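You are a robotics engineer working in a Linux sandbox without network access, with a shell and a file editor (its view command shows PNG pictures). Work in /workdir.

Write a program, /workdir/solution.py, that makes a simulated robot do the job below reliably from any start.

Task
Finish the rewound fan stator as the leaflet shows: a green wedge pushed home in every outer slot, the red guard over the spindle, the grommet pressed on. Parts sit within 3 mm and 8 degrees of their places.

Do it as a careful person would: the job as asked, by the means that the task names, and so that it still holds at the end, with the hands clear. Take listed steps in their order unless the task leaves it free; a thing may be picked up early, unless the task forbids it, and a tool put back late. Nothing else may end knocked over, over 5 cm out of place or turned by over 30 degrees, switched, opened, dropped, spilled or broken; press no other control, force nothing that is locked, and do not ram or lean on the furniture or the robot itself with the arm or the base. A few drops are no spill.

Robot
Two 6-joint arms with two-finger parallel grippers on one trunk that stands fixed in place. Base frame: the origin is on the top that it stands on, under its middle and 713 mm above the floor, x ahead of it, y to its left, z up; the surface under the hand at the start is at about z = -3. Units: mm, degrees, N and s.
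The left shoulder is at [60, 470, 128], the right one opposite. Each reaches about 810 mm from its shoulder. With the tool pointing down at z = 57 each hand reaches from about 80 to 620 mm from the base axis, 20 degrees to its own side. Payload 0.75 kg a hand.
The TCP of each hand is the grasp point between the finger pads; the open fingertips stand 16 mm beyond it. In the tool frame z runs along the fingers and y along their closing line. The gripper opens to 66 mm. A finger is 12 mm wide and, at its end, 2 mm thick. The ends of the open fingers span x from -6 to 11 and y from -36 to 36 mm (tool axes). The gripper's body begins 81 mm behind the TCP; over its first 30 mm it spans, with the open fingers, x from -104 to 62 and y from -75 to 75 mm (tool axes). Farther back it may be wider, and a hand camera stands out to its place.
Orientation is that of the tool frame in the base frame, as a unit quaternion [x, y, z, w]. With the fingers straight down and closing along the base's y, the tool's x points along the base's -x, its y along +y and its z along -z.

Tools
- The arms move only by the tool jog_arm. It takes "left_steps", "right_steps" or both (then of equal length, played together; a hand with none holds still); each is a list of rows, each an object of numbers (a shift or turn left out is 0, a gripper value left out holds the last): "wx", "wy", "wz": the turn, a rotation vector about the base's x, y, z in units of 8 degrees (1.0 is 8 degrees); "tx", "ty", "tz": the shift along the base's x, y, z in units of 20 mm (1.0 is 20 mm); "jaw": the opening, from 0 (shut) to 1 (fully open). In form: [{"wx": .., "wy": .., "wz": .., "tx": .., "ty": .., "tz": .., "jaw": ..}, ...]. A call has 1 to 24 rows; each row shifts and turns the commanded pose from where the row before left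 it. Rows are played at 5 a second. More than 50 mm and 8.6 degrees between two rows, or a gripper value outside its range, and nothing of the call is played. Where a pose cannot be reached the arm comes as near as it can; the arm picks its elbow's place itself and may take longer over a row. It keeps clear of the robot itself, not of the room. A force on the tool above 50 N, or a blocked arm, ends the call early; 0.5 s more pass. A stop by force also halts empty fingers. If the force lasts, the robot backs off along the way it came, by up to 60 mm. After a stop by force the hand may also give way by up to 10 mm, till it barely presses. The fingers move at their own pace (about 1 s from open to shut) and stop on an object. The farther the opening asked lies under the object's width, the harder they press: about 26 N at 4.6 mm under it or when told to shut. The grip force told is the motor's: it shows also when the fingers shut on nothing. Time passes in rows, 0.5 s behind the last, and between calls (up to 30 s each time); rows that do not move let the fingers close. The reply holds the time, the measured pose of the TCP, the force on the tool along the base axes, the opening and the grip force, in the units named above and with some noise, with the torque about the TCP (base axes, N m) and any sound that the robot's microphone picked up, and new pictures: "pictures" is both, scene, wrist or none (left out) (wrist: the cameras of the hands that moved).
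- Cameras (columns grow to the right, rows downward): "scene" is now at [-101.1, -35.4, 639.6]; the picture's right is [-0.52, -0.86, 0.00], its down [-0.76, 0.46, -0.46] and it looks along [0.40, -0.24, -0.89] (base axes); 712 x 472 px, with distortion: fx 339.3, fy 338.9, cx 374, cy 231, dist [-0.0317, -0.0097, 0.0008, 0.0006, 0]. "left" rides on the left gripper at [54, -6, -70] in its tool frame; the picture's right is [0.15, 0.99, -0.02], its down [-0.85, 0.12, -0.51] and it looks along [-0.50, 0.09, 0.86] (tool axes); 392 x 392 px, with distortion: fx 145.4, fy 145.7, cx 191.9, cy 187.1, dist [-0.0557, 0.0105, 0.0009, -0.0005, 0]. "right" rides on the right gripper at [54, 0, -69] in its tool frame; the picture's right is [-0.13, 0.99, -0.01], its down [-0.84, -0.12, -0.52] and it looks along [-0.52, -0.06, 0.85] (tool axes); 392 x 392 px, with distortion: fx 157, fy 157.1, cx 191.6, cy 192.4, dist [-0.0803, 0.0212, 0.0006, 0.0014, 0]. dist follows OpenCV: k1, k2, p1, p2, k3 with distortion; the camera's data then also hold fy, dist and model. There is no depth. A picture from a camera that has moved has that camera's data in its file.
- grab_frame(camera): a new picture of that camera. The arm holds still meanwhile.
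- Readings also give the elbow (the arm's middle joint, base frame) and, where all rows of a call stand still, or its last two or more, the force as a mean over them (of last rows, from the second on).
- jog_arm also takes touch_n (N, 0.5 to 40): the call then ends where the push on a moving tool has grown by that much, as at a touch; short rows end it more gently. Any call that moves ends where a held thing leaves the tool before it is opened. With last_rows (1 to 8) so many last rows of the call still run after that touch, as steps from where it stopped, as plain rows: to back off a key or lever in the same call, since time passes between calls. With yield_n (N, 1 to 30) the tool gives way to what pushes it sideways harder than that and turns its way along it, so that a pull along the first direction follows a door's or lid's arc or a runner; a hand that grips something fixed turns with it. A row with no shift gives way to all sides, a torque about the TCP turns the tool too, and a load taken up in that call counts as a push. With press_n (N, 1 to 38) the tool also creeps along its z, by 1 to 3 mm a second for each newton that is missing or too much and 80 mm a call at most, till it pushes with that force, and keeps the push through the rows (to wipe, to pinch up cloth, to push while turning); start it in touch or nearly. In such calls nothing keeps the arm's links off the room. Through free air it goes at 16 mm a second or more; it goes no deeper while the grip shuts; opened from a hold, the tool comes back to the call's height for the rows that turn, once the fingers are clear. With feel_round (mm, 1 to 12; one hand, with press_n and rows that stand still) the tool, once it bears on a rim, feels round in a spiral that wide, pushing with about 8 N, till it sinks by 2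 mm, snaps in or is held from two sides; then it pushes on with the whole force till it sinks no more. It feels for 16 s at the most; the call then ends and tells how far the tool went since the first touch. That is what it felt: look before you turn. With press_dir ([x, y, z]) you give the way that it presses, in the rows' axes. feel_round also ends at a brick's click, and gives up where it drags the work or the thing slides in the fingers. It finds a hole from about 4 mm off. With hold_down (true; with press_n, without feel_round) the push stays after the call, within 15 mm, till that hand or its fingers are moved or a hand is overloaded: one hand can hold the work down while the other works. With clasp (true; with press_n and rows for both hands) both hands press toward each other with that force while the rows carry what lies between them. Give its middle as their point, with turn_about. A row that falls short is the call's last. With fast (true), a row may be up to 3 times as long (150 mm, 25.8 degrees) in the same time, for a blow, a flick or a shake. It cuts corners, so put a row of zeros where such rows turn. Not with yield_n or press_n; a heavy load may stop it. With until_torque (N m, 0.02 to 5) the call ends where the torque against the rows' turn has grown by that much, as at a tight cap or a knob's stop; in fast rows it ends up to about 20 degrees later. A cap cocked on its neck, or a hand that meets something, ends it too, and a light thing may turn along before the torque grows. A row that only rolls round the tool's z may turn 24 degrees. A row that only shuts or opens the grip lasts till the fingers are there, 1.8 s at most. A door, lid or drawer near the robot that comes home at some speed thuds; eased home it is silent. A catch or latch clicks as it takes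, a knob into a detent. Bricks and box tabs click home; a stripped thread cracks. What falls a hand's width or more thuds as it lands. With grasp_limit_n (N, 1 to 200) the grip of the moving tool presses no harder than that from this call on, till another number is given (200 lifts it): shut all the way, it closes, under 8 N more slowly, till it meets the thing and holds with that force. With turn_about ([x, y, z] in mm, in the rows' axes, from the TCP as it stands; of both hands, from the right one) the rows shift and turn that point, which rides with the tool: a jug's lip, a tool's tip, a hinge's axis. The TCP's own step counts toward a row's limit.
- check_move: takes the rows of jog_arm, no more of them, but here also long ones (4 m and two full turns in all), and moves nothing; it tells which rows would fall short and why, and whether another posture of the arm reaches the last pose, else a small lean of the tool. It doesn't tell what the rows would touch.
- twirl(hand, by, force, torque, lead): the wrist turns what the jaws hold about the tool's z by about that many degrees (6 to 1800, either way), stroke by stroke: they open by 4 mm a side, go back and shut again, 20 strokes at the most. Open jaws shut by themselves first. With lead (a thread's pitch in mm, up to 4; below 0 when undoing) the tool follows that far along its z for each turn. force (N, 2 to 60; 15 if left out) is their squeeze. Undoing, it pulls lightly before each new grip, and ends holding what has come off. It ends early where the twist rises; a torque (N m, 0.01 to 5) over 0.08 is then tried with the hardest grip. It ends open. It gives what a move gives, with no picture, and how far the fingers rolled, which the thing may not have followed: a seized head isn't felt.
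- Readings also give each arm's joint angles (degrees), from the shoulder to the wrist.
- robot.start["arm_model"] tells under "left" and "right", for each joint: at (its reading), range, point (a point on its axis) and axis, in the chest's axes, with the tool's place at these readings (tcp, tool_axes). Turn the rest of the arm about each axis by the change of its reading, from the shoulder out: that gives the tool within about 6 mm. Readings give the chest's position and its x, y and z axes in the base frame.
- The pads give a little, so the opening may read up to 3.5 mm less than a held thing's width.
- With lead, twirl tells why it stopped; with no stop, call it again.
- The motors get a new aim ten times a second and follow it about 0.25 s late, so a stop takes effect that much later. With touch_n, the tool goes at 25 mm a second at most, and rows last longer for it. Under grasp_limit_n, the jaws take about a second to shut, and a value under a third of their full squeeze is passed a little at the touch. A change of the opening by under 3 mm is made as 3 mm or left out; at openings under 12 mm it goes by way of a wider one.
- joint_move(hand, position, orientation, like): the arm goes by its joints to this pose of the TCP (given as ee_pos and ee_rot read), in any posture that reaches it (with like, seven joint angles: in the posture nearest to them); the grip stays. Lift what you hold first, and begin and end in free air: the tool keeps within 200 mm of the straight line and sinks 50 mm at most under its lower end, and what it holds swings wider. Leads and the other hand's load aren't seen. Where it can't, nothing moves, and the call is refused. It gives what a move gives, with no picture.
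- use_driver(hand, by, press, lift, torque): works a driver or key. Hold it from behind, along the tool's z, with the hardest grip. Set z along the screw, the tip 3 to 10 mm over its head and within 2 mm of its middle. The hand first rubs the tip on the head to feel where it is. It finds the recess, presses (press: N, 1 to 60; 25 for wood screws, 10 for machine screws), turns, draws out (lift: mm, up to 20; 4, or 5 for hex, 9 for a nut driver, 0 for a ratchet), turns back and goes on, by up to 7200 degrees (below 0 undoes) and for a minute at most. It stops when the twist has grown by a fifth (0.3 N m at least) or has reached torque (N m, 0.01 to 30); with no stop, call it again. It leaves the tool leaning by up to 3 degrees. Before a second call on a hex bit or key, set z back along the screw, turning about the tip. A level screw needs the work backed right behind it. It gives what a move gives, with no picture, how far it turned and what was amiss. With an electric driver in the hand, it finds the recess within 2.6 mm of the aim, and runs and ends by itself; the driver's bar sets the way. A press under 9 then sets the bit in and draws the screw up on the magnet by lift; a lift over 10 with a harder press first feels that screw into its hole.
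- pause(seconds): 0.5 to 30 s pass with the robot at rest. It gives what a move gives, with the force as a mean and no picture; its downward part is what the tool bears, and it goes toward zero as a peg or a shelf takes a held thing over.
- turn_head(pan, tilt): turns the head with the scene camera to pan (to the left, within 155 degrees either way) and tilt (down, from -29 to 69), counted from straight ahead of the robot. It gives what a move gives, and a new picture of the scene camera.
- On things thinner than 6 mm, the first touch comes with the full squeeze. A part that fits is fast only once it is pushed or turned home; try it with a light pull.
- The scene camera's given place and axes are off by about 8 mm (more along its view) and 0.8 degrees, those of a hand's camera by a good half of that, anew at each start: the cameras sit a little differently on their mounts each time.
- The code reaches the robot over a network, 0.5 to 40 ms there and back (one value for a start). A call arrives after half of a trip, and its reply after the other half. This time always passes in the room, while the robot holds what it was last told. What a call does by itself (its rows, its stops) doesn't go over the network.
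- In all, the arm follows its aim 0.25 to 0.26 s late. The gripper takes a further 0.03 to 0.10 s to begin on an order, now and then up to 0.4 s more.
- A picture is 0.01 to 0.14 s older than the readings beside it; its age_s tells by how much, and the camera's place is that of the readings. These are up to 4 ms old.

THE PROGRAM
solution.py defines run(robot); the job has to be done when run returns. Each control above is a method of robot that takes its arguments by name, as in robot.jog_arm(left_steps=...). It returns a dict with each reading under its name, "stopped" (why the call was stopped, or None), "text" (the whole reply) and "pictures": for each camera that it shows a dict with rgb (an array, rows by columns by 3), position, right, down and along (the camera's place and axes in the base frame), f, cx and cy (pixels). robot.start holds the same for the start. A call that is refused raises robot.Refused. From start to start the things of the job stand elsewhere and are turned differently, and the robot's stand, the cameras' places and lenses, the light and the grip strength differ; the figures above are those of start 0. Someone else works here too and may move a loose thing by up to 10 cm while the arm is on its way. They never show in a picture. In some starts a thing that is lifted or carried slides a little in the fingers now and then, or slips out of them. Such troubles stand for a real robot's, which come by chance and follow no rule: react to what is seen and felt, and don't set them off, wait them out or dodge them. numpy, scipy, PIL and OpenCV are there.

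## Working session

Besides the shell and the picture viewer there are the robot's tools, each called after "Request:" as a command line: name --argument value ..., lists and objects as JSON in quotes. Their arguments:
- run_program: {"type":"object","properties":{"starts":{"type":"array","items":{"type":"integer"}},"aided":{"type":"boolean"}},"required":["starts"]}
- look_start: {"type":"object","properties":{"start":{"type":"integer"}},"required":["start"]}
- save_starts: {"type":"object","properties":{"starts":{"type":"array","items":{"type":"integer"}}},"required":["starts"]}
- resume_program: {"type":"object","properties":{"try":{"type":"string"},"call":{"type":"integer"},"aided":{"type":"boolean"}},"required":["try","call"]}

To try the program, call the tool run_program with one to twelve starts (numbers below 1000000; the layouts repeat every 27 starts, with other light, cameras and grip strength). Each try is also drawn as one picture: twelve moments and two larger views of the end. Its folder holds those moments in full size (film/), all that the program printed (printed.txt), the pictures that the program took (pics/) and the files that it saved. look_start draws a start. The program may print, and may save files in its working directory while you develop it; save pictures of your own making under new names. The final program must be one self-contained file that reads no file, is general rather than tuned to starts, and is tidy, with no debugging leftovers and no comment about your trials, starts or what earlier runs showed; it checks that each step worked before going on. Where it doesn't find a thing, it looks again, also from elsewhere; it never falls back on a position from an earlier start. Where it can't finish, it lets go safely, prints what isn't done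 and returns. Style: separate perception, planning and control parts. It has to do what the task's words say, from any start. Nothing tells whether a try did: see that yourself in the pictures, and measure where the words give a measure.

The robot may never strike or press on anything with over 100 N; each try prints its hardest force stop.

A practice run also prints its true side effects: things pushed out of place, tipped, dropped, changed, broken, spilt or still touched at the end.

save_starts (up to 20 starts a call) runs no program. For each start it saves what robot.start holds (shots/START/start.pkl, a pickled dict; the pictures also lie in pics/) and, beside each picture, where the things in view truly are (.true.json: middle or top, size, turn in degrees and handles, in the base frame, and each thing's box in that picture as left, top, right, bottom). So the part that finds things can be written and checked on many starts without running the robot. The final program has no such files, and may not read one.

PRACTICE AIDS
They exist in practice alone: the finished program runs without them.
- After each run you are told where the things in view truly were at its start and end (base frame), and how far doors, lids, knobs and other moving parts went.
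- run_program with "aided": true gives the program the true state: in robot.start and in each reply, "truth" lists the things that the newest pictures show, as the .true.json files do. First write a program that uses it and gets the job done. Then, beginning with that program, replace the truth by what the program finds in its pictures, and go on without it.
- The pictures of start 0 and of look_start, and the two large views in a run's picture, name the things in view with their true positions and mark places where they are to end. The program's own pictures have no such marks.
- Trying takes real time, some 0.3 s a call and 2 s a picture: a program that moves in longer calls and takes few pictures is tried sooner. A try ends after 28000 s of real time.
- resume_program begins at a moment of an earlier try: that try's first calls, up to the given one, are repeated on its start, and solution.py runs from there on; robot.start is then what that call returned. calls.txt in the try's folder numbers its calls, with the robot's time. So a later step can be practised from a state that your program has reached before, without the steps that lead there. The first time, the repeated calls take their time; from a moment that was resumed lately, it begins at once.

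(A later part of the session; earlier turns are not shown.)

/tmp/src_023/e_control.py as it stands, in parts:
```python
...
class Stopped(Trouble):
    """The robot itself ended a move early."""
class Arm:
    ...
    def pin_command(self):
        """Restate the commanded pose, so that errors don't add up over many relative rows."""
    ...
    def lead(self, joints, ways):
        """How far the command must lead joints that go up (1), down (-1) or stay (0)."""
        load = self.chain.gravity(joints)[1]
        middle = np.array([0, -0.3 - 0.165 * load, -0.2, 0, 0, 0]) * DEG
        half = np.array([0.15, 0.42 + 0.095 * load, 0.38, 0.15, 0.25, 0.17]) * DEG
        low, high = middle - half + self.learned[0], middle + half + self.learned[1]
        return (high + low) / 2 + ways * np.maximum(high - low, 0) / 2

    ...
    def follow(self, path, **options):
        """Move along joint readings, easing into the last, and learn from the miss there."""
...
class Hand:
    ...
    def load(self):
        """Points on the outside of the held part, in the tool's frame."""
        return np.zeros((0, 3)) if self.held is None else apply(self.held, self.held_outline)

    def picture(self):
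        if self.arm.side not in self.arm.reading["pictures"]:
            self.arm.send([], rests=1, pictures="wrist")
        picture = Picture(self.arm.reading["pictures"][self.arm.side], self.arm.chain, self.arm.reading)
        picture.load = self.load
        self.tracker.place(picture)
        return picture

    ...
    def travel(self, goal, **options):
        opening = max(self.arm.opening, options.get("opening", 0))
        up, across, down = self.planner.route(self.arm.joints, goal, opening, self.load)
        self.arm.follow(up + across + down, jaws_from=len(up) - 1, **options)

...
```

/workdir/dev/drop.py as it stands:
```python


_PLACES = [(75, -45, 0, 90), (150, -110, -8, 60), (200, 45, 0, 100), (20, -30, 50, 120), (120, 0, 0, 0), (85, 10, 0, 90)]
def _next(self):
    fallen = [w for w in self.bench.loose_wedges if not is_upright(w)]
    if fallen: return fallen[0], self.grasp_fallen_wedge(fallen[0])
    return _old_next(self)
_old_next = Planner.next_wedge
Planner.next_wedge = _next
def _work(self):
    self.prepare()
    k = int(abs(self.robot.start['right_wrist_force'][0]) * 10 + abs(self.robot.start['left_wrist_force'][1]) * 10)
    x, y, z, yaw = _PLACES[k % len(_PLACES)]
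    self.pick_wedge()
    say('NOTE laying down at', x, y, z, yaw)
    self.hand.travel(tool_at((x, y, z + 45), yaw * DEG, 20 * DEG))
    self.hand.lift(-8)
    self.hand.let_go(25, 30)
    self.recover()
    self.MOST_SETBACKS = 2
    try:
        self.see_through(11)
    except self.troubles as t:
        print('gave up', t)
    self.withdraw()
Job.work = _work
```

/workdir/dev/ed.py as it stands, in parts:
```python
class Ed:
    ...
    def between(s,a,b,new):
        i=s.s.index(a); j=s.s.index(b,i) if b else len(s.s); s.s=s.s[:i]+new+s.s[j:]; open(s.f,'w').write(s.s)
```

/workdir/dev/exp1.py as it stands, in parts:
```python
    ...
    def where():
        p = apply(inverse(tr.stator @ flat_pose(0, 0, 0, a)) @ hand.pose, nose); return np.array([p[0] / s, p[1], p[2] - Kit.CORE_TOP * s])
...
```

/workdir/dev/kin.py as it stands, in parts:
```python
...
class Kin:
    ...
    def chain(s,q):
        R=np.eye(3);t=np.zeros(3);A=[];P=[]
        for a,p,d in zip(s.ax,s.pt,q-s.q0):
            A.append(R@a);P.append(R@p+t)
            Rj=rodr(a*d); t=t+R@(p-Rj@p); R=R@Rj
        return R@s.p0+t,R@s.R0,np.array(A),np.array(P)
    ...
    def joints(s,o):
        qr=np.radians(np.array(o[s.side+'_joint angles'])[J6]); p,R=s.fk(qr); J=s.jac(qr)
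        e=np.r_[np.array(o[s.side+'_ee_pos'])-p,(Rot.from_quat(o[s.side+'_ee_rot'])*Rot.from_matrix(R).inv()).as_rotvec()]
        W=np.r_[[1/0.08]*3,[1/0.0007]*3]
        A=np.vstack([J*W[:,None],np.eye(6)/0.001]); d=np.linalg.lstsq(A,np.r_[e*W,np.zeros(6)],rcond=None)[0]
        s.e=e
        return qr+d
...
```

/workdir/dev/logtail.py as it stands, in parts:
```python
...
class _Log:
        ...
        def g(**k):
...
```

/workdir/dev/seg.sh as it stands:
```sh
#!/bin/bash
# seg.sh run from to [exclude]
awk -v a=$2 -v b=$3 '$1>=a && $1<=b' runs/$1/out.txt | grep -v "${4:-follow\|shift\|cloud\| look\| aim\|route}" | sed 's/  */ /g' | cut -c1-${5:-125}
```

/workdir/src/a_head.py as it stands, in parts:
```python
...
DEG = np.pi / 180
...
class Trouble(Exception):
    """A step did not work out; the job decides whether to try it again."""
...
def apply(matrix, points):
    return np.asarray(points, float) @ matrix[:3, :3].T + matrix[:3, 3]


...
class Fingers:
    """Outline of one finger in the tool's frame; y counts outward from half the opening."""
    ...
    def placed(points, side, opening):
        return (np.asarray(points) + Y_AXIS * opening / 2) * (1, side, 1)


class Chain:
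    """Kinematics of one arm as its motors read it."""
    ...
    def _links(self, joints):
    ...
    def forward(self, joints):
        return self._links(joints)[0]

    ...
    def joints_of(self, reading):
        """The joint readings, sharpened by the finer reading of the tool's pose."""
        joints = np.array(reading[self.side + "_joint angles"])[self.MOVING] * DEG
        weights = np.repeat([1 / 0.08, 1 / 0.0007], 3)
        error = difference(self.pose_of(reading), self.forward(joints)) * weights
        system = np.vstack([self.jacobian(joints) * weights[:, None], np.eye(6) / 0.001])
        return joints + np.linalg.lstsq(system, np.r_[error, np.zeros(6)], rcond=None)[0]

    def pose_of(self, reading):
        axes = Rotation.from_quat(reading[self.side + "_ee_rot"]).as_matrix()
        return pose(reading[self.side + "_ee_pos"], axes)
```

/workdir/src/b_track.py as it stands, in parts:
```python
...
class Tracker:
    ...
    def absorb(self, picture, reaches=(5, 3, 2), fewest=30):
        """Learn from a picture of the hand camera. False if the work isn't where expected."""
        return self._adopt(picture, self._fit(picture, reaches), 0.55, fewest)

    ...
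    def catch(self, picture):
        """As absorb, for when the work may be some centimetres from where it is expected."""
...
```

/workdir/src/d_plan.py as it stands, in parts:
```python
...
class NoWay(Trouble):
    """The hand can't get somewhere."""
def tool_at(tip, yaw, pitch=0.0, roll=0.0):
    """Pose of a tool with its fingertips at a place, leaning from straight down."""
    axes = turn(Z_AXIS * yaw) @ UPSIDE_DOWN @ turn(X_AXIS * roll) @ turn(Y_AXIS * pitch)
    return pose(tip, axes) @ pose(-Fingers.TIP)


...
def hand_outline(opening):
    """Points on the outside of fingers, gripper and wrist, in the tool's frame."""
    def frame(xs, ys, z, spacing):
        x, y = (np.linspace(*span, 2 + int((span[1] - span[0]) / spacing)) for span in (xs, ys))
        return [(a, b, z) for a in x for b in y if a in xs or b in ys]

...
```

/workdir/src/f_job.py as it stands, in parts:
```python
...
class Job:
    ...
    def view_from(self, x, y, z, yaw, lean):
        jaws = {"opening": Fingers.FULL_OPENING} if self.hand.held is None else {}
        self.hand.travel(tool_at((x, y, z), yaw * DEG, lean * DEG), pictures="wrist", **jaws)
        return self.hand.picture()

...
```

```bash
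cd /workdir && X='follow\|shift\|cloud\| aim\|route\|catch\|seated\|guard\|grommet\| push \| look'; for s in 1 4 5 7; do echo == $s; dev/seg.sh 025_start$s 22 400 "$X" 135; done
```

```text
== 1
22 held 0.97 [ 2.49 0. 42.11] [-0.08 0.28 0.16 -0.27 0.02 -0. ] 1.1
22 NOTE laying down at 150 -110 -8 60
42 NOTE wide views
46 NOTE no view (-40, -80, 140, 110, 0)
51 STEP 11 203.2
51 best 0.3 7.8 [ 75.75 -15.72 151.14 -0.98 43.41 -79.74] 16 [ 0. 0. -1.]
55 fallen [(array([168., -76., -8.]), 0.7376), (array([ 152., -103., -7.]), 0.7338), (array([168., -76., -6.]), 0.9842), (array([ 152.,
55 best 0.3 5.0 [ 75.4 -15.59 151.79 -0.98 42.63 -80.04] 16 [ 0. 0. -1.]
58 reached [-0.14 -0.5 -0.56]
66 shut 1.5 26.2
73 reached [ 0.16 -0.63 -0.64]
90 fallen [(array([182., -49., 1.]), 0.7197), (array([182., -81., 1.]), 0.7314), (array([182., -49., 3.]), 0.9828), (array([182., -81.,
108 reached [ -6.79 23.72 -32.33]
127 reached [-19.41 -63.65 -32.53]
145 reached [ -9.52 -1.66 -36.32]
164 reached [ 152.57 -158.07 -248.57]
164 TROUBLE the hand doesn't come to rest where it should
179 STEP 11 450.1
179 best 0.2 8.0 [ 63.56 -19.48 152.02 -1.07 46.34 57.29] 16 [ 0. 0. -1.]
182 fallen [(array([182., -49., 1.]), 0.7451), (array([182., -81., 1.]), 0.7532), (array([182., -49., 3.]), 0.9873), (array([182., -81.
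182 best 0.2 4.8 [ 63.29 -19.11 152.64 -1.17 45.46 57.31] 16 [ 0. 0. -1.]
187 reached [ 1.54 -0.67 0.76]
192 shut 1.5 25.5
198 reached [1.23 0.99 0.7 ]
211 fallen [(array([121., -51., 1.]), 0.7194), (array([121., -83., 1.]), 0.7137), (array([121., -50., 2.]), 0.983), (array([121., -83.,
211 TROUBLE a wedge doesn't lie on the board's edge as it should
227 STEP 11 589.5
227 best 20.3 1.0 [78.41 35.39 79.6 -2.2 80.74 12.74] 16 [ 0.28 -0.06 -0.96]
231 fallen [(array([-82., -27., 1.]), 0.994), (array([-54., -42., 1.]), 0.9893), (array([-82., -27., 3.]), 0.867), (array([-54., -42., 
231 best 25.4 0.6 [78.37 35.51 79.82 -2.34 80.51 12.7 ] 16 [ 0.28 -0.06 -0.96]
235 reached [1.8 0.29 1.89]
240 shut 4.4 25.4
245 reached [ 0.64 -0.63 -0.08]
257 fallen [(array([183., -50., 1.]), 0.9955), (array([183., -82., 1.]), 0.9907), (array([183., -50., 3.]), 0.857), (array([183., -83.,
274 reached [-10.43 50.32 -19.47]
296 STOPPED stopped in row 6 (right hand): the arm was blocked (hand on something outside); the commanded pose is now the measured one
296 TROUBLE stopped in row 6 (right hand): the arm was blocked (hand on something outside); the commanded pose is now the measured one
== 4
22 held 0.98 [ 2.53 0. 43.41] [ 0.18 0.04 -0.14 0.32 0.55 0. ] 1.1
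22 NOTE laying down at 200 45 0 100
42 STEP 11 151.4
42 best 0.5 4.7 [ 15.86 -0.2 133.44 2.04 47.17 -156.66] 16 [ 0. 0. -1.]
46 fallen [(array([195., 48., 1.]), 0.9919), (array([196., 82., 1.]), 0.99), (array([195., 49., 3.]), 0.8284), (array([196., 83., 3.]),
46 best 0.5 3.7 [ 15.81 -0.05 133.55 2.23 46.96 -156.91] 16 [ 0. 0. -1.]
50 reached [-1.17 -0.06 0.02]
58 shut 4.9 27.3
64 reached [0.43 0.5 0.43]
81 fallen [(array([127., -51., 1.]), 0.9964), (array([127., -84., 1.]), 0.9939), (array([127., -51., 3.]), 0.7987), (array([127., -85.,
99 reached [ 6.9 61.97 -0.01]
117 reached [ 8.95 58.01 -0.02]
135 reached [ 8.53 56.63 -0.08]
155 reached [ 6.63 49.76 -4.66]
155 TROUBLE the hand doesn't come to rest where it should
171 STEP 11 466.1
171 best 0.2 4.8 [ 45.88 -11.19 145.99 2.14 45.65 53.15] 16 [ 0. 0. -1.]
174 fallen [(array([127., -51., 1.]), 0.9877), (array([127., -84., 1.]), 0.9856), (array([127., -51., 3.]), 0.8311), (array([127., -85.
174 best 0.2 3.7 [ 46.01 -11. 146. 2.06 45.36 53.19] 16 [ 0. 0. -1.]
177 reached [ 0.76 -0.59 -0.28]
184 shut 4.9 26.9
190 reached [-0.46 0.02 -0.27]
201 fallen [(array([129., -51., 1.]), 0.9956), (array([128., -84., 1.]), 0.9934), (array([129., -51., 3.]), 0.8475), (array([128., -85.
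217 reached [10.12 47.28 0.48]
234 reached [ 8.58 58.4 -0.14]
254 reached [ 8.13 57.92 -1.17]
272 reached [ 9.39 57.36 -0.33]
272 TROUBLE the hand doesn't come to rest where it should
288 STEP 11 757.1
288 best 0.2 4.8 [ 45.62 -11.38 146.15 2.11 45.68 53.14] 16 [ 0. 0. -1.]
291 fallen [(array([129., -51., 1.]), 0.9932), (array([129., -84., 1.]), 0.9906), (array([129., -51., 3.]), 0.8311), (array([128., -85.
291 best 0.2 3.5 [ 45.74 -11.07 146.13 2.09 45.35 52.89] 16 [ 0. 0. -1.]
294 reached [-0.49 0.38 0.54]
301 shut 4.9 26.7
306 reached [0.85 0.69 0.73]
317 fallen [(array([128., -51., 1.]), 0.9955), (array([128., -85., 1.]), 0.9932), (array([128., -52., 3.]), 0.8127), (array([128., -86.
335 reached [ 18.31 39.43 -16.23]
354 reached [ 64.52 -54.33 -0.83]
372 reached [290.02 61.25 -53.53]
393 reached [266.82 52.94 -41.06]
393 TROUBLE the hand doesn't come to rest where it should
== 5
22 held 0.97 [ 3.07 -0. 44.17] [-0.65 0.17 -0.24 0.3 -0.67 -0. ] 1.4
22 NOTE laying down at 20 -30 50 120
42 STEP 11 153.1
42 best 39.2 -0.9 [ 71.86 3.44 117.45 -1.13 57.55 40.19] 16 [ 0. 0. -1.]
45 fallen [(array([ 9., -14., 50.]), 0.9734), (array([ 25., -44., 50.]), 0.9764), (array([ 9., -15., 52.]), 0.78), (array([ 25., -45., 
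45 best 65.9 -2.2 [ 71.9 3.51 117.59 -1.03 57.27 40. ] 16 [ 0. 0. -1.]
53 reached [ 0.36 -0.14 -1.09]
58 shut 0.0 26.1
61 TROUBLE the fingers didn't close on the wedge
76 STEP 11 257.9
76 best 42.0 -1.1 [ 72. 3.3 117.67 -1.15 57.34 -140.77] 16 [ 0. 0. -1.]
80 fallen [(array([ 5., -8., 50.]), 0.8211), (array([ 21., -38., 50.]), 0.8344), (array([ 1., -8., 52.]), 0.7584), (array([ 21., -37., 
80 best 60.3 -2.0 [ 71.92 3.67 117.34 -1.08 57.47 -139.78] 16 [ 0. 0. -1.]
83 reached [0.53 1. 1.07]
89 shut 5.1 32.7
97 reached [-1.05 0.02 -0.16]
113 fallen [(array([161., -51., 1.]), 0.9941), (array([161., -85., 1.]), 0.9913), (array([161., -51., 3.]), 0.7617), (array([161., -85.
133 reached [-17.63 67.82 -25.25]
156 reached [ 15.12 -234.49 -6.8 ]
162 STOPPED stopped in row 3 (right hand): the force on the tool passed its limit at 64 N (the readings are from after the stop); the c
162 TROUBLE stopped in row 3 (right hand): the force on the tool passed its limit at 64 N (the readings are from after the stop); the c
178 STEP 11 540.5
178 best 0.2 4.8 [ 62.88 -15.15 150.39 -1.04 43.29 58.4 ] 16 [ 0. 0. -1.]
181 fallen [(array([161., -51., 2.]), 0.9926), (array([161., -84., 2.]), 0.9897), (array([161., -51., 3.]), 0.8035), (array([161., -85.
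181 best 0.2 4.1 [ 63.2 -15.16 150.5 -1.15 43.03 58.81] 16 [ 0. 0. -1.]
184 reached [0.54 0.63 0.31]
191 shut 5.1 33.2
198 reached [ 1.29 0.67 -0.3 ]
210 fallen [(array([159., -52., 1.]), 0.9901), (array([159., -86., 1.]), 0.9868), (array([159., -53., 3.]), 0.8), (array([159., -87., 3
222 reached [15.27 26.9 5.33]
233 reached [ 6.91 37.34 5.05]
244 reached [ 7.88 39.17 4.88]
255 reached [11.81 36.23 4.35]
255 TROUBLE the hand doesn't come to rest where it should
== 7
22 held 0.96 [ 3.33 0. 42.94] [-0.34 -0.03 -0.13 -0.2 0.08 -0. ] 1.3
22 NOTE laying down at 200 45 0 100
42 STEP 11 152.4
42 best 4.4 3.1 [ 22.6 3.3 130.3 -0.49 33.11 -2.59] 16 [-0.11 0.25 -0.96]
45 fallen [(array([209., 52., 1.]), 0.9931), (array([196., 82., 1.]), 0.99), (array([210., 51., 3.]), 0.7955), (array([196., 82., 3.]),
45 best 6.4 2.4 [ 22.45 3.42 130.22 -0.12 33.17 -3.26] 16 [-0.11 0.25 -0.96]
48 reached [-0.27 -0.2 0.19]
54 shut 4.3 32.8
61 reached [-0.34 -0.68 0.08]
74 fallen [(array([123., -49., 1.]), 0.9855), (array([123., -82., 1.]), 0.9841), (array([123., -48., 3.]), 0.7823), (array([124., -80.,
79 reached [ 0.2 0.12 -0.4 ]
80 shut 4.3 33.3
82 held 0.89 [-17.56 0. 32.18] [ 3.56 -0.46 0.64 0.45 -0.06 0.56] 4.3
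82 best 0.2 24.7 [ 29.65 -8.44 144.11 79.51 38.79 67.49] 7 [-0.75 0.21 -0.63]
86 held 0.67 [-14. -0.46 32.82] [ 4.91 0.08 1.78 -0.15 -0.26 -0.19] 4.3
87 lowered [0.56 0.44 1.28]
91 pushed 5.3 False
99 TROUBLE a wedge has missed its slot
114 STEP 11 350.2
114 best 45.9 -0.4 [ 55.27 0.95 137.18 -32.81 25.23 -134.15] 11 [-0.17 0.38 -0.91]
118 fallen [(array([ 90., -34., 1.]), 0.9457), (array([71., -7., 1.]), 0.9445), (array([ 90., -34., 3.]), 0.8004), (array([71., -7., 3.
118 best 49.1 -0.6 [ 55.43 1.04 137.33 -33.95 25.32 -132.59] 11 [-0.17 0.38 -0.91]
125 reached [-0.84 -1.28 -0.45]
130 shut 4.3 32.6
137 reached [-0.48 0.34 0.18]
148 fallen [(array([187., -50., 1.]), 0.9945), (array([187., -82., 1.]), 0.9921), (array([187., -50., 3.]), 0.8693), (array([187., -83.
152 reached [-0.49 0.03 -0.5 ]
153 shut 4.5 32.9
155 held 0.98 [-16.42 0. 31.97] [-0.58 -0.46 0.33 0.44 2.09 0.52] 4.5
155 best 0.3 26.9 [ 31.84 -9. 141.69 71.26 36.52 77.31] 7 [-0.72 0.2 -0.67]
159 held 0.95 [-17. -0.46 32.29] [-1.04 -0.41 1.94 0.39 -1.74 0.4 ] 4.5
161 lowered [-0.16 0.03 0.21]
167 pushed 5.6 False
170 STEP 11 489.9
170 best 0.1 9.1 [ 51.06 6.35 107.86 -3.32 68.71 -22.55] 0 [ 0. 0. -1.]
175 reached [-0.04 0.61 -0.5 ]
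183 pressed 1.3 True
```

```bash
cd /workdir && dev/seg.sh 025_start4 81 92 'xxx' 150; python - <<'E'
import pickle
for r,a,b in (('025_start4',80,90),('025_start1',89,96),('025_start5',112,120)):
    L=pickle.load(open(f'runs/{r}/log.pkl','rb'))
    for i in range(a,b):
        n,k,o=L[i]; print(i,o['stack'][-4:-1],len(k.get('right_steps',[])),o['right_joint angles'],o['right_ee_pos'],o['right_wrist_force'])
        t=o['text'].split('\n'); 
        if i==a+3: print(o['text'][:500])
    print()
E
```

```text
81 follow [-0. 1. 0. 0. -1. -0.] [-0.02 0.01 0.08 -0.01 -0.07 0.13]
81 fallen [(array([127., -51., 1.]), 0.9964), (array([127., -84., 1.]), 0.9939), (array([127., -51., 3.]), 0.7987), (array([127., -85., 3.]), 0.8152)]
81 route 21.2 49
82 follow [ 0. 1. 1. -1. -1. 1.] [ 0.08 1.22 0.41 -1.04 -0.76 1.36]
83 follow [ 0. 1. 0. -1. -1. 1.] [ 0.17 4.42 1.66 -5.86 -4.64 8.67]
83 aim 15.68
84 shift [-4.39 0. 0. -0. -6.32 -0.61] [-4.23 -3.22 -1.58 5. -0.98 -8.17]
84 aim 16.06
85 shift [ 5.09 0. -0. -6.97 0. 14.54] [ 4.94 -2.97 -1.79 -2.26 4.54 6.77]
85 aim 5.52
86 shift [-2.26 0. -0. -0. -2.61 2.66] [-2.38 -2.49 -1.79 3.6 1.51 -3.76]
86 aim 6.99
87 shift [-2.03 0. 0. 0. -2.97 1.5 ] [-2.47 -1.94 -2.05 3.12 1.14 -4.31]
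87 aim 4.46
88 shift [-1.08 0. 0. 0. -1.79 1.75] [-1.44 -1.64 -2.21 2.85 2.19 -3.51]
88 aim 2.39
89 shift [ 5.77 0. 13.89 -12.35 -13.16 12.58] [ 5.33 -3.06 11.22 -6.96 -8.23 4.38]
89 aim 26.36
90 shift [ 0. 0. -0. -8.35 -5.13 14.46] [ 0.04 -2.83 -2.17 -3.03 -0.58 6.17]
90 aim 6.13
91 shift [-2.41 0. -0. 0. -0.97 1.5 ] [-2.43 -2.03 -2.55 4.11 3.53 -4.97]
91 aim 3.33
92 shift [-1.48 0. 0. 0. -1.52 2.31] [-1.8 -1.23 -2.72 3.34 2.66 -3.81]
92 aim 1.9
80 ['lift', 'slide', 'follow'] 6 [46.0, -13.3, 0.0, 144.2, 2.2, 50.1, 52.9] [203.4, -313.3, 37.6] [0.3, 0.7, 5.7]
81 ['lift', 'slide', 'follow'] 6 [46.0, -12.1, 0.0, 144.8, 2.2, 48.3, 52.8] [203.7, -313.1, 31.0] [-0.4, 0.9, 5.7]
82 ['pick_wedge', 'travel', 'follow'] 20 [90.0, -14.8, 0.0, 156.8, -49.0, 55.4, 134.3] [184.0, -319.5, 41.1] [0.1, 0.9, 6.5]
83 ['reach', 'slide', 'follow'] 11 [90.0, -14.8, 0.0, 156.9, -49.1, 54.9, 134.8] [183.5, -318.6, 40.2] [-0.1, 4.6, 2.3]
time_s: 254.8
left_ee_pos: [407.2, 469.7, 311.3]
left_ee_rot: [-0.001, 1.0, 0.0, 0.007]
left_wrist_force: [-7.6, -0.3, -5.2]
left_mean force: [-7.38, -0.6, -4.7]
left_ft_torque: [0.03, 0.2, 0.03]
left_opening: 66.1
left_grip_force: 0.1
left_joint angles: [0.0, -0.6, 0.0, 74.7, 0.0, 105.2, 0.1]
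left_elbow: [115.9, 470.1, 429.3]
right_ee_pos: [183.5, -318.6, 40.2]
right_ee_rot: [0.079, 0.941, -0.01, 0.329]
right_wrist_force: [-0.1, 4.6, 2.3]
right_mean force: [0.15, 3.27, 2.5]
right_ft_torque: [-0
84 ['reach', 'aim', 'shift'] 4 [85.7, -18.0, 0.0, 155.3, -44.0, 53.8, 126.6] [183.9, -316.8, 46.2] [-1.8, 1.3, -8.0]
85 ['reach', 'aim', 'shift'] 4 [90.7, -21.0, 0.0, 153.5, -46.3, 58.4, 133.4] [181.1, -301.7, 69.4] [1.7, 1.7, -8.9]
86 ['reach', 'aim', 'shift'] 4 [88.3, -23.5, 0.0, 151.7, -42.7, 60.0, 129.6] [182.3, -302.9, 79.5] [-0.5, 2.5, -8.6]
87 ['reach', 'aim', 'shift'] 4 [85.8, -25.4, 0.0, 149.7, -39.6, 61.1, 125.3] [184.0, -301.6, 90.0] [-0.7, 2.3, -8.0]
88 ['reach', 'aim', 'shift'] 4 [84.4, -27.0, 0.0, 147.5, -36.7, 63.3, 121.8] [183.9, -300.9, 101.7] [0.0, 2.4, -8.7]
89 ['reach', 'aim', 'shift'] 4 [89.7, -30.1, 0.0, 158.7, -43.7, 55.1, 126.2] [173.9, -319.3, 66.5] [0.0, 9.4, -1.5]

89 ['lift', 'slide', 'follow'] 6 [63.8, -22.4, 0.0, 151.8, -2.1, 48.5, 58.7] [144.5, -311.1, 37.9] [1.2, 1.0, 5.8]
90 ['lift', 'slide', 'follow'] 6 [63.9, -21.1, 0.0, 152.5, -2.2, 46.5, 59.0] [144.3, -311.1, 31.5] [1.7, 0.6, 6.9]
91 ['pick_wedge', 'travel', 'follow'] 17 [111.6, -16.3, 0.0, 157.2, -40.2, 60.0, 132.0] [118.8, -314.8, 39.1] [1.6, 2.0, 4.7]
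92 ['reach', 'slide', 'follow'] 11 [111.7, -16.2, 0.0, 157.2, -40.3, 60.0, 132.1] [118.8, -314.7, 39.1] [0.5, 2.3, 4.2]
time_s: 307.3
left_ee_pos: [407.5, 469.6, 311.6]
left_ee_rot: [-0.001, 1.0, 0.001, 0.008]
left_wrist_force: [-7.6, 0.3, -6.3]
left_ft_torque: [-0.08, -0.24, -0.04]
left_opening: 65.9
left_grip_force: 0.0
left_joint angles: [0.1, -0.7, 0.0, 74.7, -0.1, 105.1, 0.2]
left_elbow: [115.9, 470.0, 429.1]
right_ee_pos: [118.8, -314.7, 39.1]
right_ee_rot: [-0.057, 0.948, -0.007, 0.313]
right_wrist_force: [0.5, 2.3, 4.2]
right_ft_torque: [0.05, 0.25, 0.0]
right_opening: 14.6
right_grip_force: 0.1
right_joi
93 ['reach', 'aim', 'shift'] 4 [110.6, -18.5, 0.0, 155.5, -38.5, 61.7, 130.2] [116.8, -309.7, 49.0] [-0.4, -1.2, -8.9]
94 ['reach', 'aim', 'shift'] 4 [102.4, -19.5, 0.0, 153.4, -33.5, 60.6, 118.6] [123.2, -310.5, 50.0] [-2.1, -1.6, -6.5]
95 ['reach', 'aim', 'shift'] 4 [109.0, -21.2, 0.0, 151.4, -36.6, 65.6, 127.8] [115.2, -297.5, 70.6] [1.2, -0.7, -8.4]

112 ['lift', 'slide', 'follow'] 6 [63.5, -18.6, 0.0, 149.1, -0.8, 46.9, 59.1] [150.2, -293.9, 37.0] [0.3, 0.2, 6.8]
113 ['lift', 'slide', 'follow'] 6 [63.7, -17.4, 0.0, 149.6, -0.8, 45.1, 59.3] [150.3, -292.6, 31.3] [0.5, 0.2, 6.6]
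114 ['pick_wedge', 'travel', 'follow'] 20 [113.0, -16.7, 0.0, 156.4, -45.5, 59.9, 138.5] [120.1, -295.7, 48.8] [2.0, 0.8, 4.7]
115 ['reach', 'slide', 'follow'] 14 [113.1, -17.4, 0.0, 156.6, -45.9, 59.6, 138.9] [119.7, -294.5, 49.9] [-3.1, 1.1, 4.1]
time_s: 358.2
left_ee_pos: [409.4, 469.6, 308.2]
left_ee_rot: [0.002, 1.0, 0.001, 0.007]
left_wrist_force: [-7.8, -0.2, -4.3]
left_ft_torque: [-0.02, 0.23, 0.03]
left_opening: 66.0
left_grip_force: 0.0
left_joint angles: [0.1, -0.4, 0.0, 75.0, -0.1, 104.6, -0.2]
left_elbow: [117.9, 470.0, 428.0]
right_ee_pos: [119.7, -294.5, 49.9]
right_ee_rot: [-0.04, 0.941, 0.054, 0.331]
right_wrist_force: [-3.1, 1.1, 4.1]
right_ft_torque: [-0.15, -0.06, -0.19]
right_opening: 15.0
right_grip_force: 0.0
right_j
116 ['reach', 'aim', 'shift'] 4 [108.6, -22.4, 0.0, 154.0, -41.4, 59.6, 132.7] [118.8, -287.1, 65.2] [-1.1, 1.7, -8.5]
117 ['reach', 'aim', 'shift'] 4 [105.5, -26.1, 0.0, 151.0, -38.2, 61.6, 127.7] [120.4, -280.6, 84.3] [-1.4, 0.6, -8.6]
118 ['reach', 'aim', 'shift'] 4 [103.9, -28.8, 0.0, 147.6, -35.7, 65.7, 125.0] [122.0, -278.0, 106.4] [-0.8, 0.7, -8.5]
119 ['reach', 'aim', 'shift'] 4 [112.4, -33.7, 0.0, 159.1, -44.0, 61.1, 132.5] [121.3, -300.2, 78.2] [-3.2, 7.9, 0.6]
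```

```bash
cd /workdir && python - <<'E'
import pickle,glob,collections,re
for r,a,b in (('025_start4',81,85),('025_start1',91,93),('025_start5',114,116)):
    L=pickle.load(open(f'runs/{r}/log.pkl','rb'))
    for i in range(a,b):
        n,k,o=L[i]; print(i,repr(o['text'].split('chest axes')[1].split('\n',1)[-1]), [x for x in o if x not in L[5][2]])
print(L[0][2]['arm_model']['right']['range'])
E
```

```text
81 'head pan, tilt: [-37.0, 52.0]' []
82 'head pan, tilt: [-37.0, 52.0]' []
83 'head pan, tilt: [-37.0, 52.0]' []
84 'head pan, tilt: [-37.0, 52.0]' []
91 'head pan, tilt: [-14.4, 67.9]' ['right hand out of reach, approached as far as the arm can']
92 'head pan, tilt: [-14.4, 67.9]' ['right hand out of reach, approached as far as the arm can']
114 'head pan, tilt: [-28.2, 61.1]' ['right hand out of reach, approached as far as the arm can']
115 'head pan, tilt: [-28.2, 61.1]' ['right hand out of reach, approached as far as the arm can']
[[-175.0, 175.0], [-104.0, 70.0], [0.0, 0.0], [2.0, 178.0], [-175.0, 175.0], [-105.0, 126.0], [-175.0, 175.0]]
```

```bash
cd /workdir && python - <<'E'
import pickle,glob,collections,re,numpy as np
exec(open('src/a_head.py').read())
L=pickle.load(open('runs/025_start4/log.pkl','rb'))
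base=set(L[5][2]); print(sorted(base))
for i in range(81,92): print(i,[(x,L[i][2][x]) for x in L[i][2] if x not in base])
L=pickle.load(open('runs/025_start1/log.pkl','rb'))
for i in range(91,95): print(i,[(x,L[i][2][x]) for x in L[i][2] if x not in base])
for r in sorted(glob.glob('runs/02[0-5]_*')):
    try: L=pickle.load(open(r+'/log.pkl','rb'))
    except Exception: continue
    c=collections.defaultdict(list)
    for i,(n,k,o) in enumerate(L[1:],1):
        for x in o:
            if x not in base and x not in('cov','heard','truth'): c[x[:25]].append(i)
    J=np.array([o['right_joint angles'] for n,k,o in L])
    print(r[5:],'elbow max',J[:,3].max(),'j4 min',J[:,5].min(),{k:v[:6] for k,v in c.items()})
E
```

```text
['chest axes', 'chest position', 'cov', 'head pan, tilt', 'left_ee_pos', 'left_ee_rot', 'left_elbow', 'left_ft_torque', 'left_grip_force', 'left_joint angles', 'left_mean force', 'left_opening', 'left_wrist_force', 'pictures', "right joints allow a turn about the tool's z of", 'right_ee_pos', 'right_ee_rot', 'right_elbow', 'right_ft_torque', 'right_grip_force', 'right_joint angles', 'right_mean force', 'right_opening', 'right_wrist_force', 'stack', 'state', 'stopped', 'tag', 'text', 'time_s', 'truth']
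81 []
82 []
83 []
84 []
85 []
86 []
87 []
88 []
89 []
90 []
91 []
91 [('right hand out of reach, approached as far as the arm can', "row 13 (row 13: the arm would meet the robot's body; short by 4.0 mm and 2.0 degrees)")]
92 [('right hand out of reach, approached as far as the arm can', "row 1 (row 1: the arm would meet the robot's body; short by 6.0 mm and 4.0 degrees)")]
93 []
94 []Traceback (most recent call last):
  File "<stdin>", line 15, in <module>
KeyError: 'right_joint angles'
```

```bash
cd /workdir && python - <<'E'
import pickle,glob,collections,re,numpy as np
L=pickle.load(open('runs/025_start4/log.pkl','rb'))
base=set(L[5][2])
for r in sorted(glob.glob('runs/02[0-5]_*')):
    try: L=pickle.load(open(r+'/log.pkl','rb'))
    except Exception: continue
    c=collections.defaultdict(list)
    for i,(n,k,o) in enumerate(L[1:],1):
        for x in o:
            if x not in base and x not in('cov','heard','truth') and n!='grab_frame': c[x[:25]].append((i,str(o[x])[:90],o['stack'][-4:-1],o['right_joint angles']))
    J=np.array([o['right_joint angles'] for n,k,o in L if 'right_joint angles' in o])
    print(r[5:],J[:,3].max(),{k:(len(v),v[0]) for k,v in c.items()} or '',end=' | ')
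E
```

```text
020_start30 149.9 {'left joints allow a turn ': (1, (1, '[170.0, -170.0]', ['work', 'prepare', 'follow'], [5.6, -15.7, 0.0, 88.8, -0.1, 107.5, 5.5]))} | 020_start31 154.6 {'left joints allow a turn ': (1, (1, '[170.0, -170.0]', ['work', 'prepare', 'follow'], [7.9, -11.3, 0.0, 98.4, 0.1, 93.5, 7.8]))} | 020_start33 149.0 {'left joints allow a turn ': (1, (1, '[170.0, -170.0]', ['work', 'prepare', 'follow'], [36.4, -10.0, 0.0, 83.9, 0.0, 106.7, 36.3]))} | 020_start34 133.4 {'left joints allow a turn ': (1, (1, '[170.0, -170.0]', ['work', 'prepare', 'follow'], [36.6, -10.4, 0.0, 93.3, -0.1, 97.8, 36.9]))} | 020_start35 142.2 {'left joints allow a turn ': (1, (1, '[170.0, -170.0]', ['work', 'prepare', 'follow'], [13.1, -9.6, 0.0, 88.7, 0.2, 101.4, 13.1]))} | 020_start37 149.3 {'left joints allow a turn ': (1, (1, '[170.0, -170.0]', ['work', 'prepare', 'follow'], [17.9, -10.3, 0.0, 81.6, 0.1, 109.3, 17.8]))} | 020_start38 147.5 {'left joints allow a turn ': (1, (1, '[170.0, -170.0]', ['work', 'prepare', 'follow'], [18.3, -19.9, 0.0, 80.3, 0.1, 120.1, 18.2]))} | 020_start44 136.3 {'left joints allow a turn ': (1, (1, '[170.0, -170.0]', ['work', 'prepare', 'follow'], [49.6, 2.7, 0.0, 83.0, 0.1, 94.9, 49.4]))} | 021_start17 136.3 {'left joints allow a turn ': (1, (1, '[170.0, -170.0]', ['work', 'prepare', 'follow'], [48.8, -3.7, 0.0, 80.7, 0.1, 103.5, 48.8]))} | 021_start32 141.9 {'left joints allow a turn ': (1, (1, '[170.0, -170.0]', ['work', 'prepare', 'follow'], [0.2, -12.0, 0.0, 78.5, -0.1, 114.0, 0.5]))} | 021_start36 129.0 {'left joints allow a turn ': (1, (1, '[170.0, -170.0]', ['work', 'prepare', 'follow'], [48.8, -3.3, 0.0, 80.3, 0.2, 103.5, 48.8]))} | 021_start39 144.8 {'left joints allow a turn ': (1, (1, '[170.0, -170.0]', ['work', 'prepare', 'follow'],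 [1.3, -6.4, 0.0, 83.4, -0.2, 103.5, 1.2]))} | 021_start4 154.5 {'left joints allow a turn ': (1, (1, '[170.0, -170.0]', ['work', 'prepare', 'follow'], [12.2, -16.2, 0.0, 98.4, 0.1, 98.4, 12.1]))} | 021_start40 147.9 {'left joints allow a turn ': (1, (1, '[170.0, -170.0]', ['work', 'prepare', 'follow'], [31.1, -8.8, 0.0, 75.9, 0.0, 113.4, 31.0]))} | 021_start41 121.8 {'left joints allow a turn ': (1, (1, '[170.0, -170.0]', ['work', 'prepare', 'follow'], [19.6, -10.0, 0.0, 85.1, -0.1, 105.4, 19.5]))} | 021_start42 150.7 {'left joints allow a turn ': (1, (1, '[170.0, -170.0]', ['work', 'prepare', 'follow'], [26.7, -13.8, 0.0, 100.7, 0.0, 93.6, 26.7]))} | 021_start43 147.1 {'left joints allow a turn ': (1, (1, '[170.0, -170.0]', ['work', 'prepare', 'follow'], [18.7, -15.3, 0.0, 95.0, -0.1, 100.8, 18.5]))} | 021_start7 132.9 {'left joints allow a turn ': (1, (1, '[170.0, -170.0]', ['work', 'prepare', 'follow'], [48.8, -5.0, 0.0, 79.9, -0.1, 105.9, 48.7]))} | 022_start36 147.7 {'left joints allow a turn ': (1, (1, '[170.0, -170.0]', ['work', 'prepare', 'follow'], [48.8, -3.3, 0.0, 80.3, 0.2, 103.5, 48.8]))} | 022_start41 131.8 {'left joints allow a turn ': (1, (1, '[170.0, -170.0]', ['work', 'prepare', 'follow'], [19.6, -10.0, 0.0, 85.1, -0.1, 105.4, 19.5]))} | 022_start45 143.8 {'left joints allow a turn ': (1, (1, '[170.0, -170.0]', ['work', 'prepare', 'follow'], [26.2, -9.8, 0.0, 89.7, -0.2, 100.7, 26.1]))} | 022_start46 138.6 {'left joints allow a turn ': (1, (1, '[170.0, -170.0]', ['work', 'prepare', 'follow'], [18.6, -14.8, 0.0, 101.2, -0.2, 94.2, 18.5]))} | 022_start47 135.3 {'left joints allow a turn ': (1, (1, '[170.0, -170.0]', ['work', 'prepare', 'follow'], [37.8, -4.5, 0.0, 90.4, 0.0, 94.7, 37.6]))} | 022_start48 145.5 {'left joints allow a turn ': (1, (1, '[170.0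, -170.0]', ['work', 'prepare', 'follow'], [30.8, -11.2, 0.0, 99.1, 0.0, 92.7, 30.7]))} | 022_start49 152.8 {'left joints allow a turn ': (1, (1, '[170.0, -170.0]', ['work', 'prepare', 'follow'], [36.7, -6.6, 0.0, 76.2, -0.1, 111.0, 36.7]))} | 022_start50 141.0 {'left joints allow a turn ': (1, (1, '[170.0, -170.0]', ['work', 'prepare', 'follow'], [12.6, -3.7, 0.0, 80.6, -0.1, 103.8, 12.5]))} | 022_start51 145.3 {'left joints allow a turn ': (1, (1, '[170.0, -170.0]', ['work', 'prepare', 'follow'], [11.1, -5.7, 0.0, 87.7, -0.1, 98.7, 11.0]))} | 022_start52 152.9 {'left joints allow a turn ': (1, (1, '[170.0, -170.0]', ['work', 'prepare', 'follow'], [37.2, -6.4, 0.0, 82.4, 0.0, 104.6, 37.0]))} | 022_start53 143.5 {'left joints allow a turn ': (1, (1, '[170.0, -170.0]', ['work', 'prepare', 'follow'], [30.1, -0.7, 0.0, 85.4, -0.1, 96.1, 30.1]))} | 022_start55 148.2 {'left joints allow a turn ': (1, (1, '[170.0, -170.0]', ['work', 'prepare', 'follow'], [9.0, -8.6, 0.0, 79.3, -0.1, 109.9, 8.8]))} | 023_start0 132.3 {'left joints allow a turn ': (1, (1, '[170.0, -170.0]', ['_work', 'prepare', 'follow'], [30.5, -8.6, 0.0, 86.6, -0.1, 102.6, 30.5]))} | 023_start1 150.5 {'left joints allow a turn ': (1, (1, '[170.0, -170.0]', ['_work', 'prepare', 'follow'], [17.5, -21.7, 0.0, 103.2, -0.1, 99.0, 17.4]))} | 023_start2 132.5 {'left joints allow a turn ': (1, (1, '[170.0, -170.0]', ['_work', 'prepare', 'follow'], [49.8, 4.9, 0.0, 79.8, 0.1, 96.1, 49.7]))} | 023_start3 157.9 {'left joints allow a turn ': (1, (1, '[170.0, -170.0]', ['_work', 'prepare', 'follow'], [11.8, -10.5, 0.0, 86.7, -0.1, 104.4, 11.7]))} | 024_start0 132.0 {'left joints allow a turn ': (1, (1, '[170.0, -170.0]', ['_work', 'prepare', 'follow'], [30.5, -8.6, 0.0, 86.6, -0.1, 102.6, 30.5]))} | 024_start1 150.3 {'left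 joints allow a turn ': (1, (1, '[170.0, -170.0]', ['_work', 'prepare', 'follow'], [17.5, -21.7, 0.0, 103.2, -0.1, 99.0, 17.4]))} | 024_start2 161.1 {'left joints allow a turn ': (1, (1, '[170.0, -170.0]', ['_work', 'prepare', 'follow'], [49.8, 4.9, 0.0, 79.8, 0.1, 96.1, 49.7]))} | 024_start3 149.9 {'left joints allow a turn ': (1, (1, '[170.0, -170.0]', ['_work', 'prepare', 'follow'], [11.8, -10.5, 0.0, 86.7, -0.1, 104.4, 11.7])), 'stopped in row 3 (right h': (3, (55, 'the held thing left the tool; the commanded pose is now the measured one', ['lift', 'slide', 'follow'], [51.0, -5.5, 0.0, 126.4, -0.2, 58.3, -149.4]))} | 025_start1 172.1 {'left joints allow a turn ': (1, (1, '[170.0, -170.0]', ['_work', 'prepare', 'follow'], [17.5, -21.7, 0.0, 103.2, -0.1, 99.0, 17.4])), 'right hand out of reach, ': (68, (91, "row 13 (row 13: the arm would meet the robot's body; short by 4.0 mm and 2.0 degrees)", ['pick_wedge', 'travel', 'follow'], [111.6, -16.3, 0.0, 157.2, -40.2, 60.0, 132.0])), 'stops so far': (1, (296, '1', ['pick_wedge', 'reach', 'lower'], [127.9, 44.1, 0.0, 111.8, -106.0, 105.1, 32.6])), 'stopped in row 6 (right h': (1, (296, 'the arm was blocked (hand on something outside); the commanded pose is now the measured on', ['pick_wedge', 'reach', 'lower'], [127.9, 44.1, 0.0, 111.8, -106.0, 105.1, 32.6]))} | 025_start2 155.8 {'left joints allow a turn ': (1, (1, '[170.0, -170.0]', ['_work', 'prepare', 'follow'], [49.8, 4.9, 0.0, 79.8, 0.1, 96.1, 49.7]))} | 025_start4 164.2 {'left joints allow a turn ': (1, (1, '[170.0, -170.0]', ['_work', 'prepare', 'follow'], [12.2, -16.2, 0.0, 98.4, 0.1, 98.4, 12.1])), 'right hand out of reach, ': (27, (152, "row 3 (row 3: the arm would meet the robot's body; short by 4.0 mm and 1.0 degrees)", ['pick_wedge', 'reach', 'lower'], [85.3, -1.5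, 0.0, 152.3, -37.4, 63.4, 118.7]))} | 025_start5 160.8 {'left joints allow a turn ': (1, (1, '[170.0, -170.0]', ['_work', 'prepare', 'follow'], [7.3, -6.7, 0.0, 80.8, -0.2, 106.6, 7.1])), 'right hand out of reach, ': (12, (114, "row 15 (row 15: the arm would meet the robot's body; short by 7.0 mm and 0.0 degrees)", ['pick_wedge', 'travel', 'follow'], [113.0, -16.7, 0.0, 156.4, -45.5, 59.9, 138.5])), 'stops so far': (96, (162, '1, the hardest at 64 N', ['reach', 'aim', 'shift'], [105.2, -0.3, 0.0, 148.1, -51.7, 45.8, 140.5])), 'stopped in row 3 (right h': (1, (162, 'the force on the tool passed its limit at 64 N (the readings are from after the stop); the', ['reach', 'aim', 'shift'], [105.2, -0.3, 0.0, 148.1, -51.7, 45.8, 140.5]))} | 025_start6 145.2 {'left joints allow a turn ': (1, (1, '[170.0, -170.0]', ['_work', 'prepare', 'follow'], [38.3, -2.2, 0.0, 87.2, 0.1, 95.5, 38.1]))} | 025_start7 162.7 {'left joints allow a turn ': (1, (1, '[170.0, -170.0]', ['_work', 'prepare', 'follow'], [48.8, -5.0, 0.0, 79.9, -0.1, 105.9, 48.7]))} | 
```

```bash
cd /workdir && cat > dev/t14.py <<'E'
import glob,re
__name__='x'; exec(open('dev/t8.py').read())
def gap(ch,o):
    P=apply(ch.pose_of(o),hand_outline(round(o['right_opening']))); q=ch.joints_of(o); pts=ch._links(q)[2]
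    r=np.hypot(*(P[:,:2]-ch.points[0][:2]).T); low=P[:,2]<200
    a,b=pts[1],pts[2]; t=np.clip((P-a)@(b-a)/((b-a)@(b-a)),0,1)
    k=np.where(low,r,999).argmin()
    return round(r[k] if low.any() else 999),round(P[k,2]),round(np.linalg.norm(P-a-t[:,None]*(b-a),axis=1).min())
for r,i in (('025_start4',83),('025_start4',152),('025_start1',92),('025_start5',115)):
    L=pickle.load(open(f'runs/{r}/log.pkl','rb')); ch=Chain(L[0][2],'right'); print(r,gap(ch,L[i][2]))
F=[];A=[]
for r in sorted(glob.glob('runs/02[0-4]_*'))+['runs/025_start2','runs/025_start7']:
    L=pickle.load(open(r+'/log.pkl','rb')); ch=Chain(L[0][2],'right')
    G=[gap(ch,o) for n,k,o in L if o.get('right_joint angles',[0]*4)[3]>143]
    if G: print(r[5:],min(G)[:2],min(g[2] for g in G),end='; ')
    for l in open(r+'/out.txt'):
        if ' follow' in l and int(l.split()[0])>1: F.append(np.abs(np.array(re.findall(r'\[([^\]]*)\]',l)[-1].split(),float)))
        if ' aim' in l: A.append(float(l.split()[-1]))
print(); print(np.percentile(F,[50,99,99.9,100],axis=0),np.percentile(A,[50,99,99.9,100]))
E
python dev/t14.py
```

```text
025_start4 (92, 107, 94)
025_start4 (75, 75, 90)
025_start1 (76, 85, 79)
025_start5 (87, 133, 87)
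020_start30 (79, 171) 81; 020_start31 (102, 138) 103; 020_start33 (106, 165) 108; 020_start37 (129, 145) 130; 020_start38 (113, 146) 113; 021_start39 (156, 106) 156; 021_start4 (102, 135) 103; 021_start40 (135, 109) 136; 021_start42 (83, 176) 85; 021_start43 (103, 130) 103; 022_start36 (141, 141) 142; 022_start45 (151, 157) 152; 022_start48 (152, 101) 153; 022_start49 (104, 107) 106; 022_start51 (114, 167) 114; 022_start52 (106, 153) 108; 022_start53 (125, 111) 125; 022_start55 (119, 158) 120; 023_start1 (106, 147) 107; 023_start3 (80, 162) 82; 024_start1 (106, 172) 107; 024_start2 (88, 142) 88; 024_start3 (80, 162) 82; 025_start2 (115, 146) 114; 025_start7 (85, 111) 86; 
[[0.05 0.1  0.13 0.07 0.13 0.12]
 [0.3  0.56 0.67 0.32 0.57 0.57]
 [0.4  1.08 1.12 0.63 0.84 0.78]
 [0.53 1.52 1.53 0.69 1.05 0.87]] [0.67 2.12 2.7  3.36]
```

```bash
cd /workdir && python - <<'E'
exec(open('dev/ed.py').read())
e=Ed('e_control.py')
e('''                raise Stopped(self.reading["stopped"])
''','''                raise Stopped(self.reading["stopped"])
            if "out of reach" in self.reading["text"]:
                self._fall_short()
''')
e('''    def send(self, commands''','''    def _fall_short(self):
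        """The robot held the arm back, so the commanded pose is unknown until it is restated."""
        self.command = self.joints + self.lead(self.joints, 0)
        self.sent = self.chain.forward(self.command)
        self.pin_command()
        raise NoWay("the arm has fallen short of a pose")

    def send(self, commands''')
e('''        swept = (path[-1]''','''        if np.abs(path[-1] - self.joints).max() > 3 * DEG:
            self._fall_short()
        swept = (path[-1]''')
e('''            if off < within * (1 + 0.08 * attempt):
                return
''','''            if off < within * (1 + 0.08 * attempt):
                return
            if off > 8:
                raise Trouble("the hand is far from where it was sent")
''')
e=Ed('d_plan.py')
e('''                cost += (max(50 - joints[2] / DEG, 0) / 8) ** 2
''','''                cost += (max(50 - joints[2] / DEG, 0) / 8) ** 2 + (max(joints[2] / DEG - 148, 0) / 4) ** 2
''')
e('''    return np.vstack([Fingers.placed(finger, 1''','''    body += frame((35, 75), (-22, 22), -60, 22)
    return np.vstack([Fingers.placed(finger, 1''')
e('fingers, gripper and wrist, in','fingers, gripper, camera and wrist, in')
e=Ed('f_job.py')
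e('''        left.follow(np.linspace(left.joints, self.PARKED, 10))
''','''        with contextlib.suppress(NoWay):
            left.follow(np.linspace(left.joints, self.PARKED, 10))
''')
e('''        for view in self.VIEWS:
            pictures.append(self.view_from(*view))
            self.tracker.catch(pictures[-1])
''','''        for picture in self.tour(self.VIEWS):
            self.tracker.catch(picture)
            pictures.append(picture)
''')
e("len(matched) < len(pictures) - 3","len(matched) < len(self.VIEWS) - 3")
e.between('    def view_from','    def look','''    def tour(self, views):
        """A picture from each of the views that the hand can get to."""
        jaws = {"opening": Fingers.FULL_OPENING} if self.hand.held is None else {}
        for *place, yaw, lean in views:
            with contextlib.suppress(NoWay):
                self.hand.travel(tool_at(place, yaw * DEG, lean * DEG), pictures="wrist", **jaws)
                yield self.hand.picture()

''')
e.between('''        for view in views:
            try:''','            if not self.tracker.absorb(picture):','''        for picture in self.tour(views):
''')
e('''            self.view_from(*self.VIEWS[0])
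''','''            self.hand.travel(self.CLEAR, opening=Fingers.FULL_OPENING if self.hand.held is None else 0)
''')
e('''    HOVER, MOST_SETBACKS''','''    CLEAR = tool_at((60, 0, 200), 90 * DEG)
    HOVER, MOST_SETBACKS''')
E
python dev/build.py dev/drop.py
```

```text
1970 lines
```

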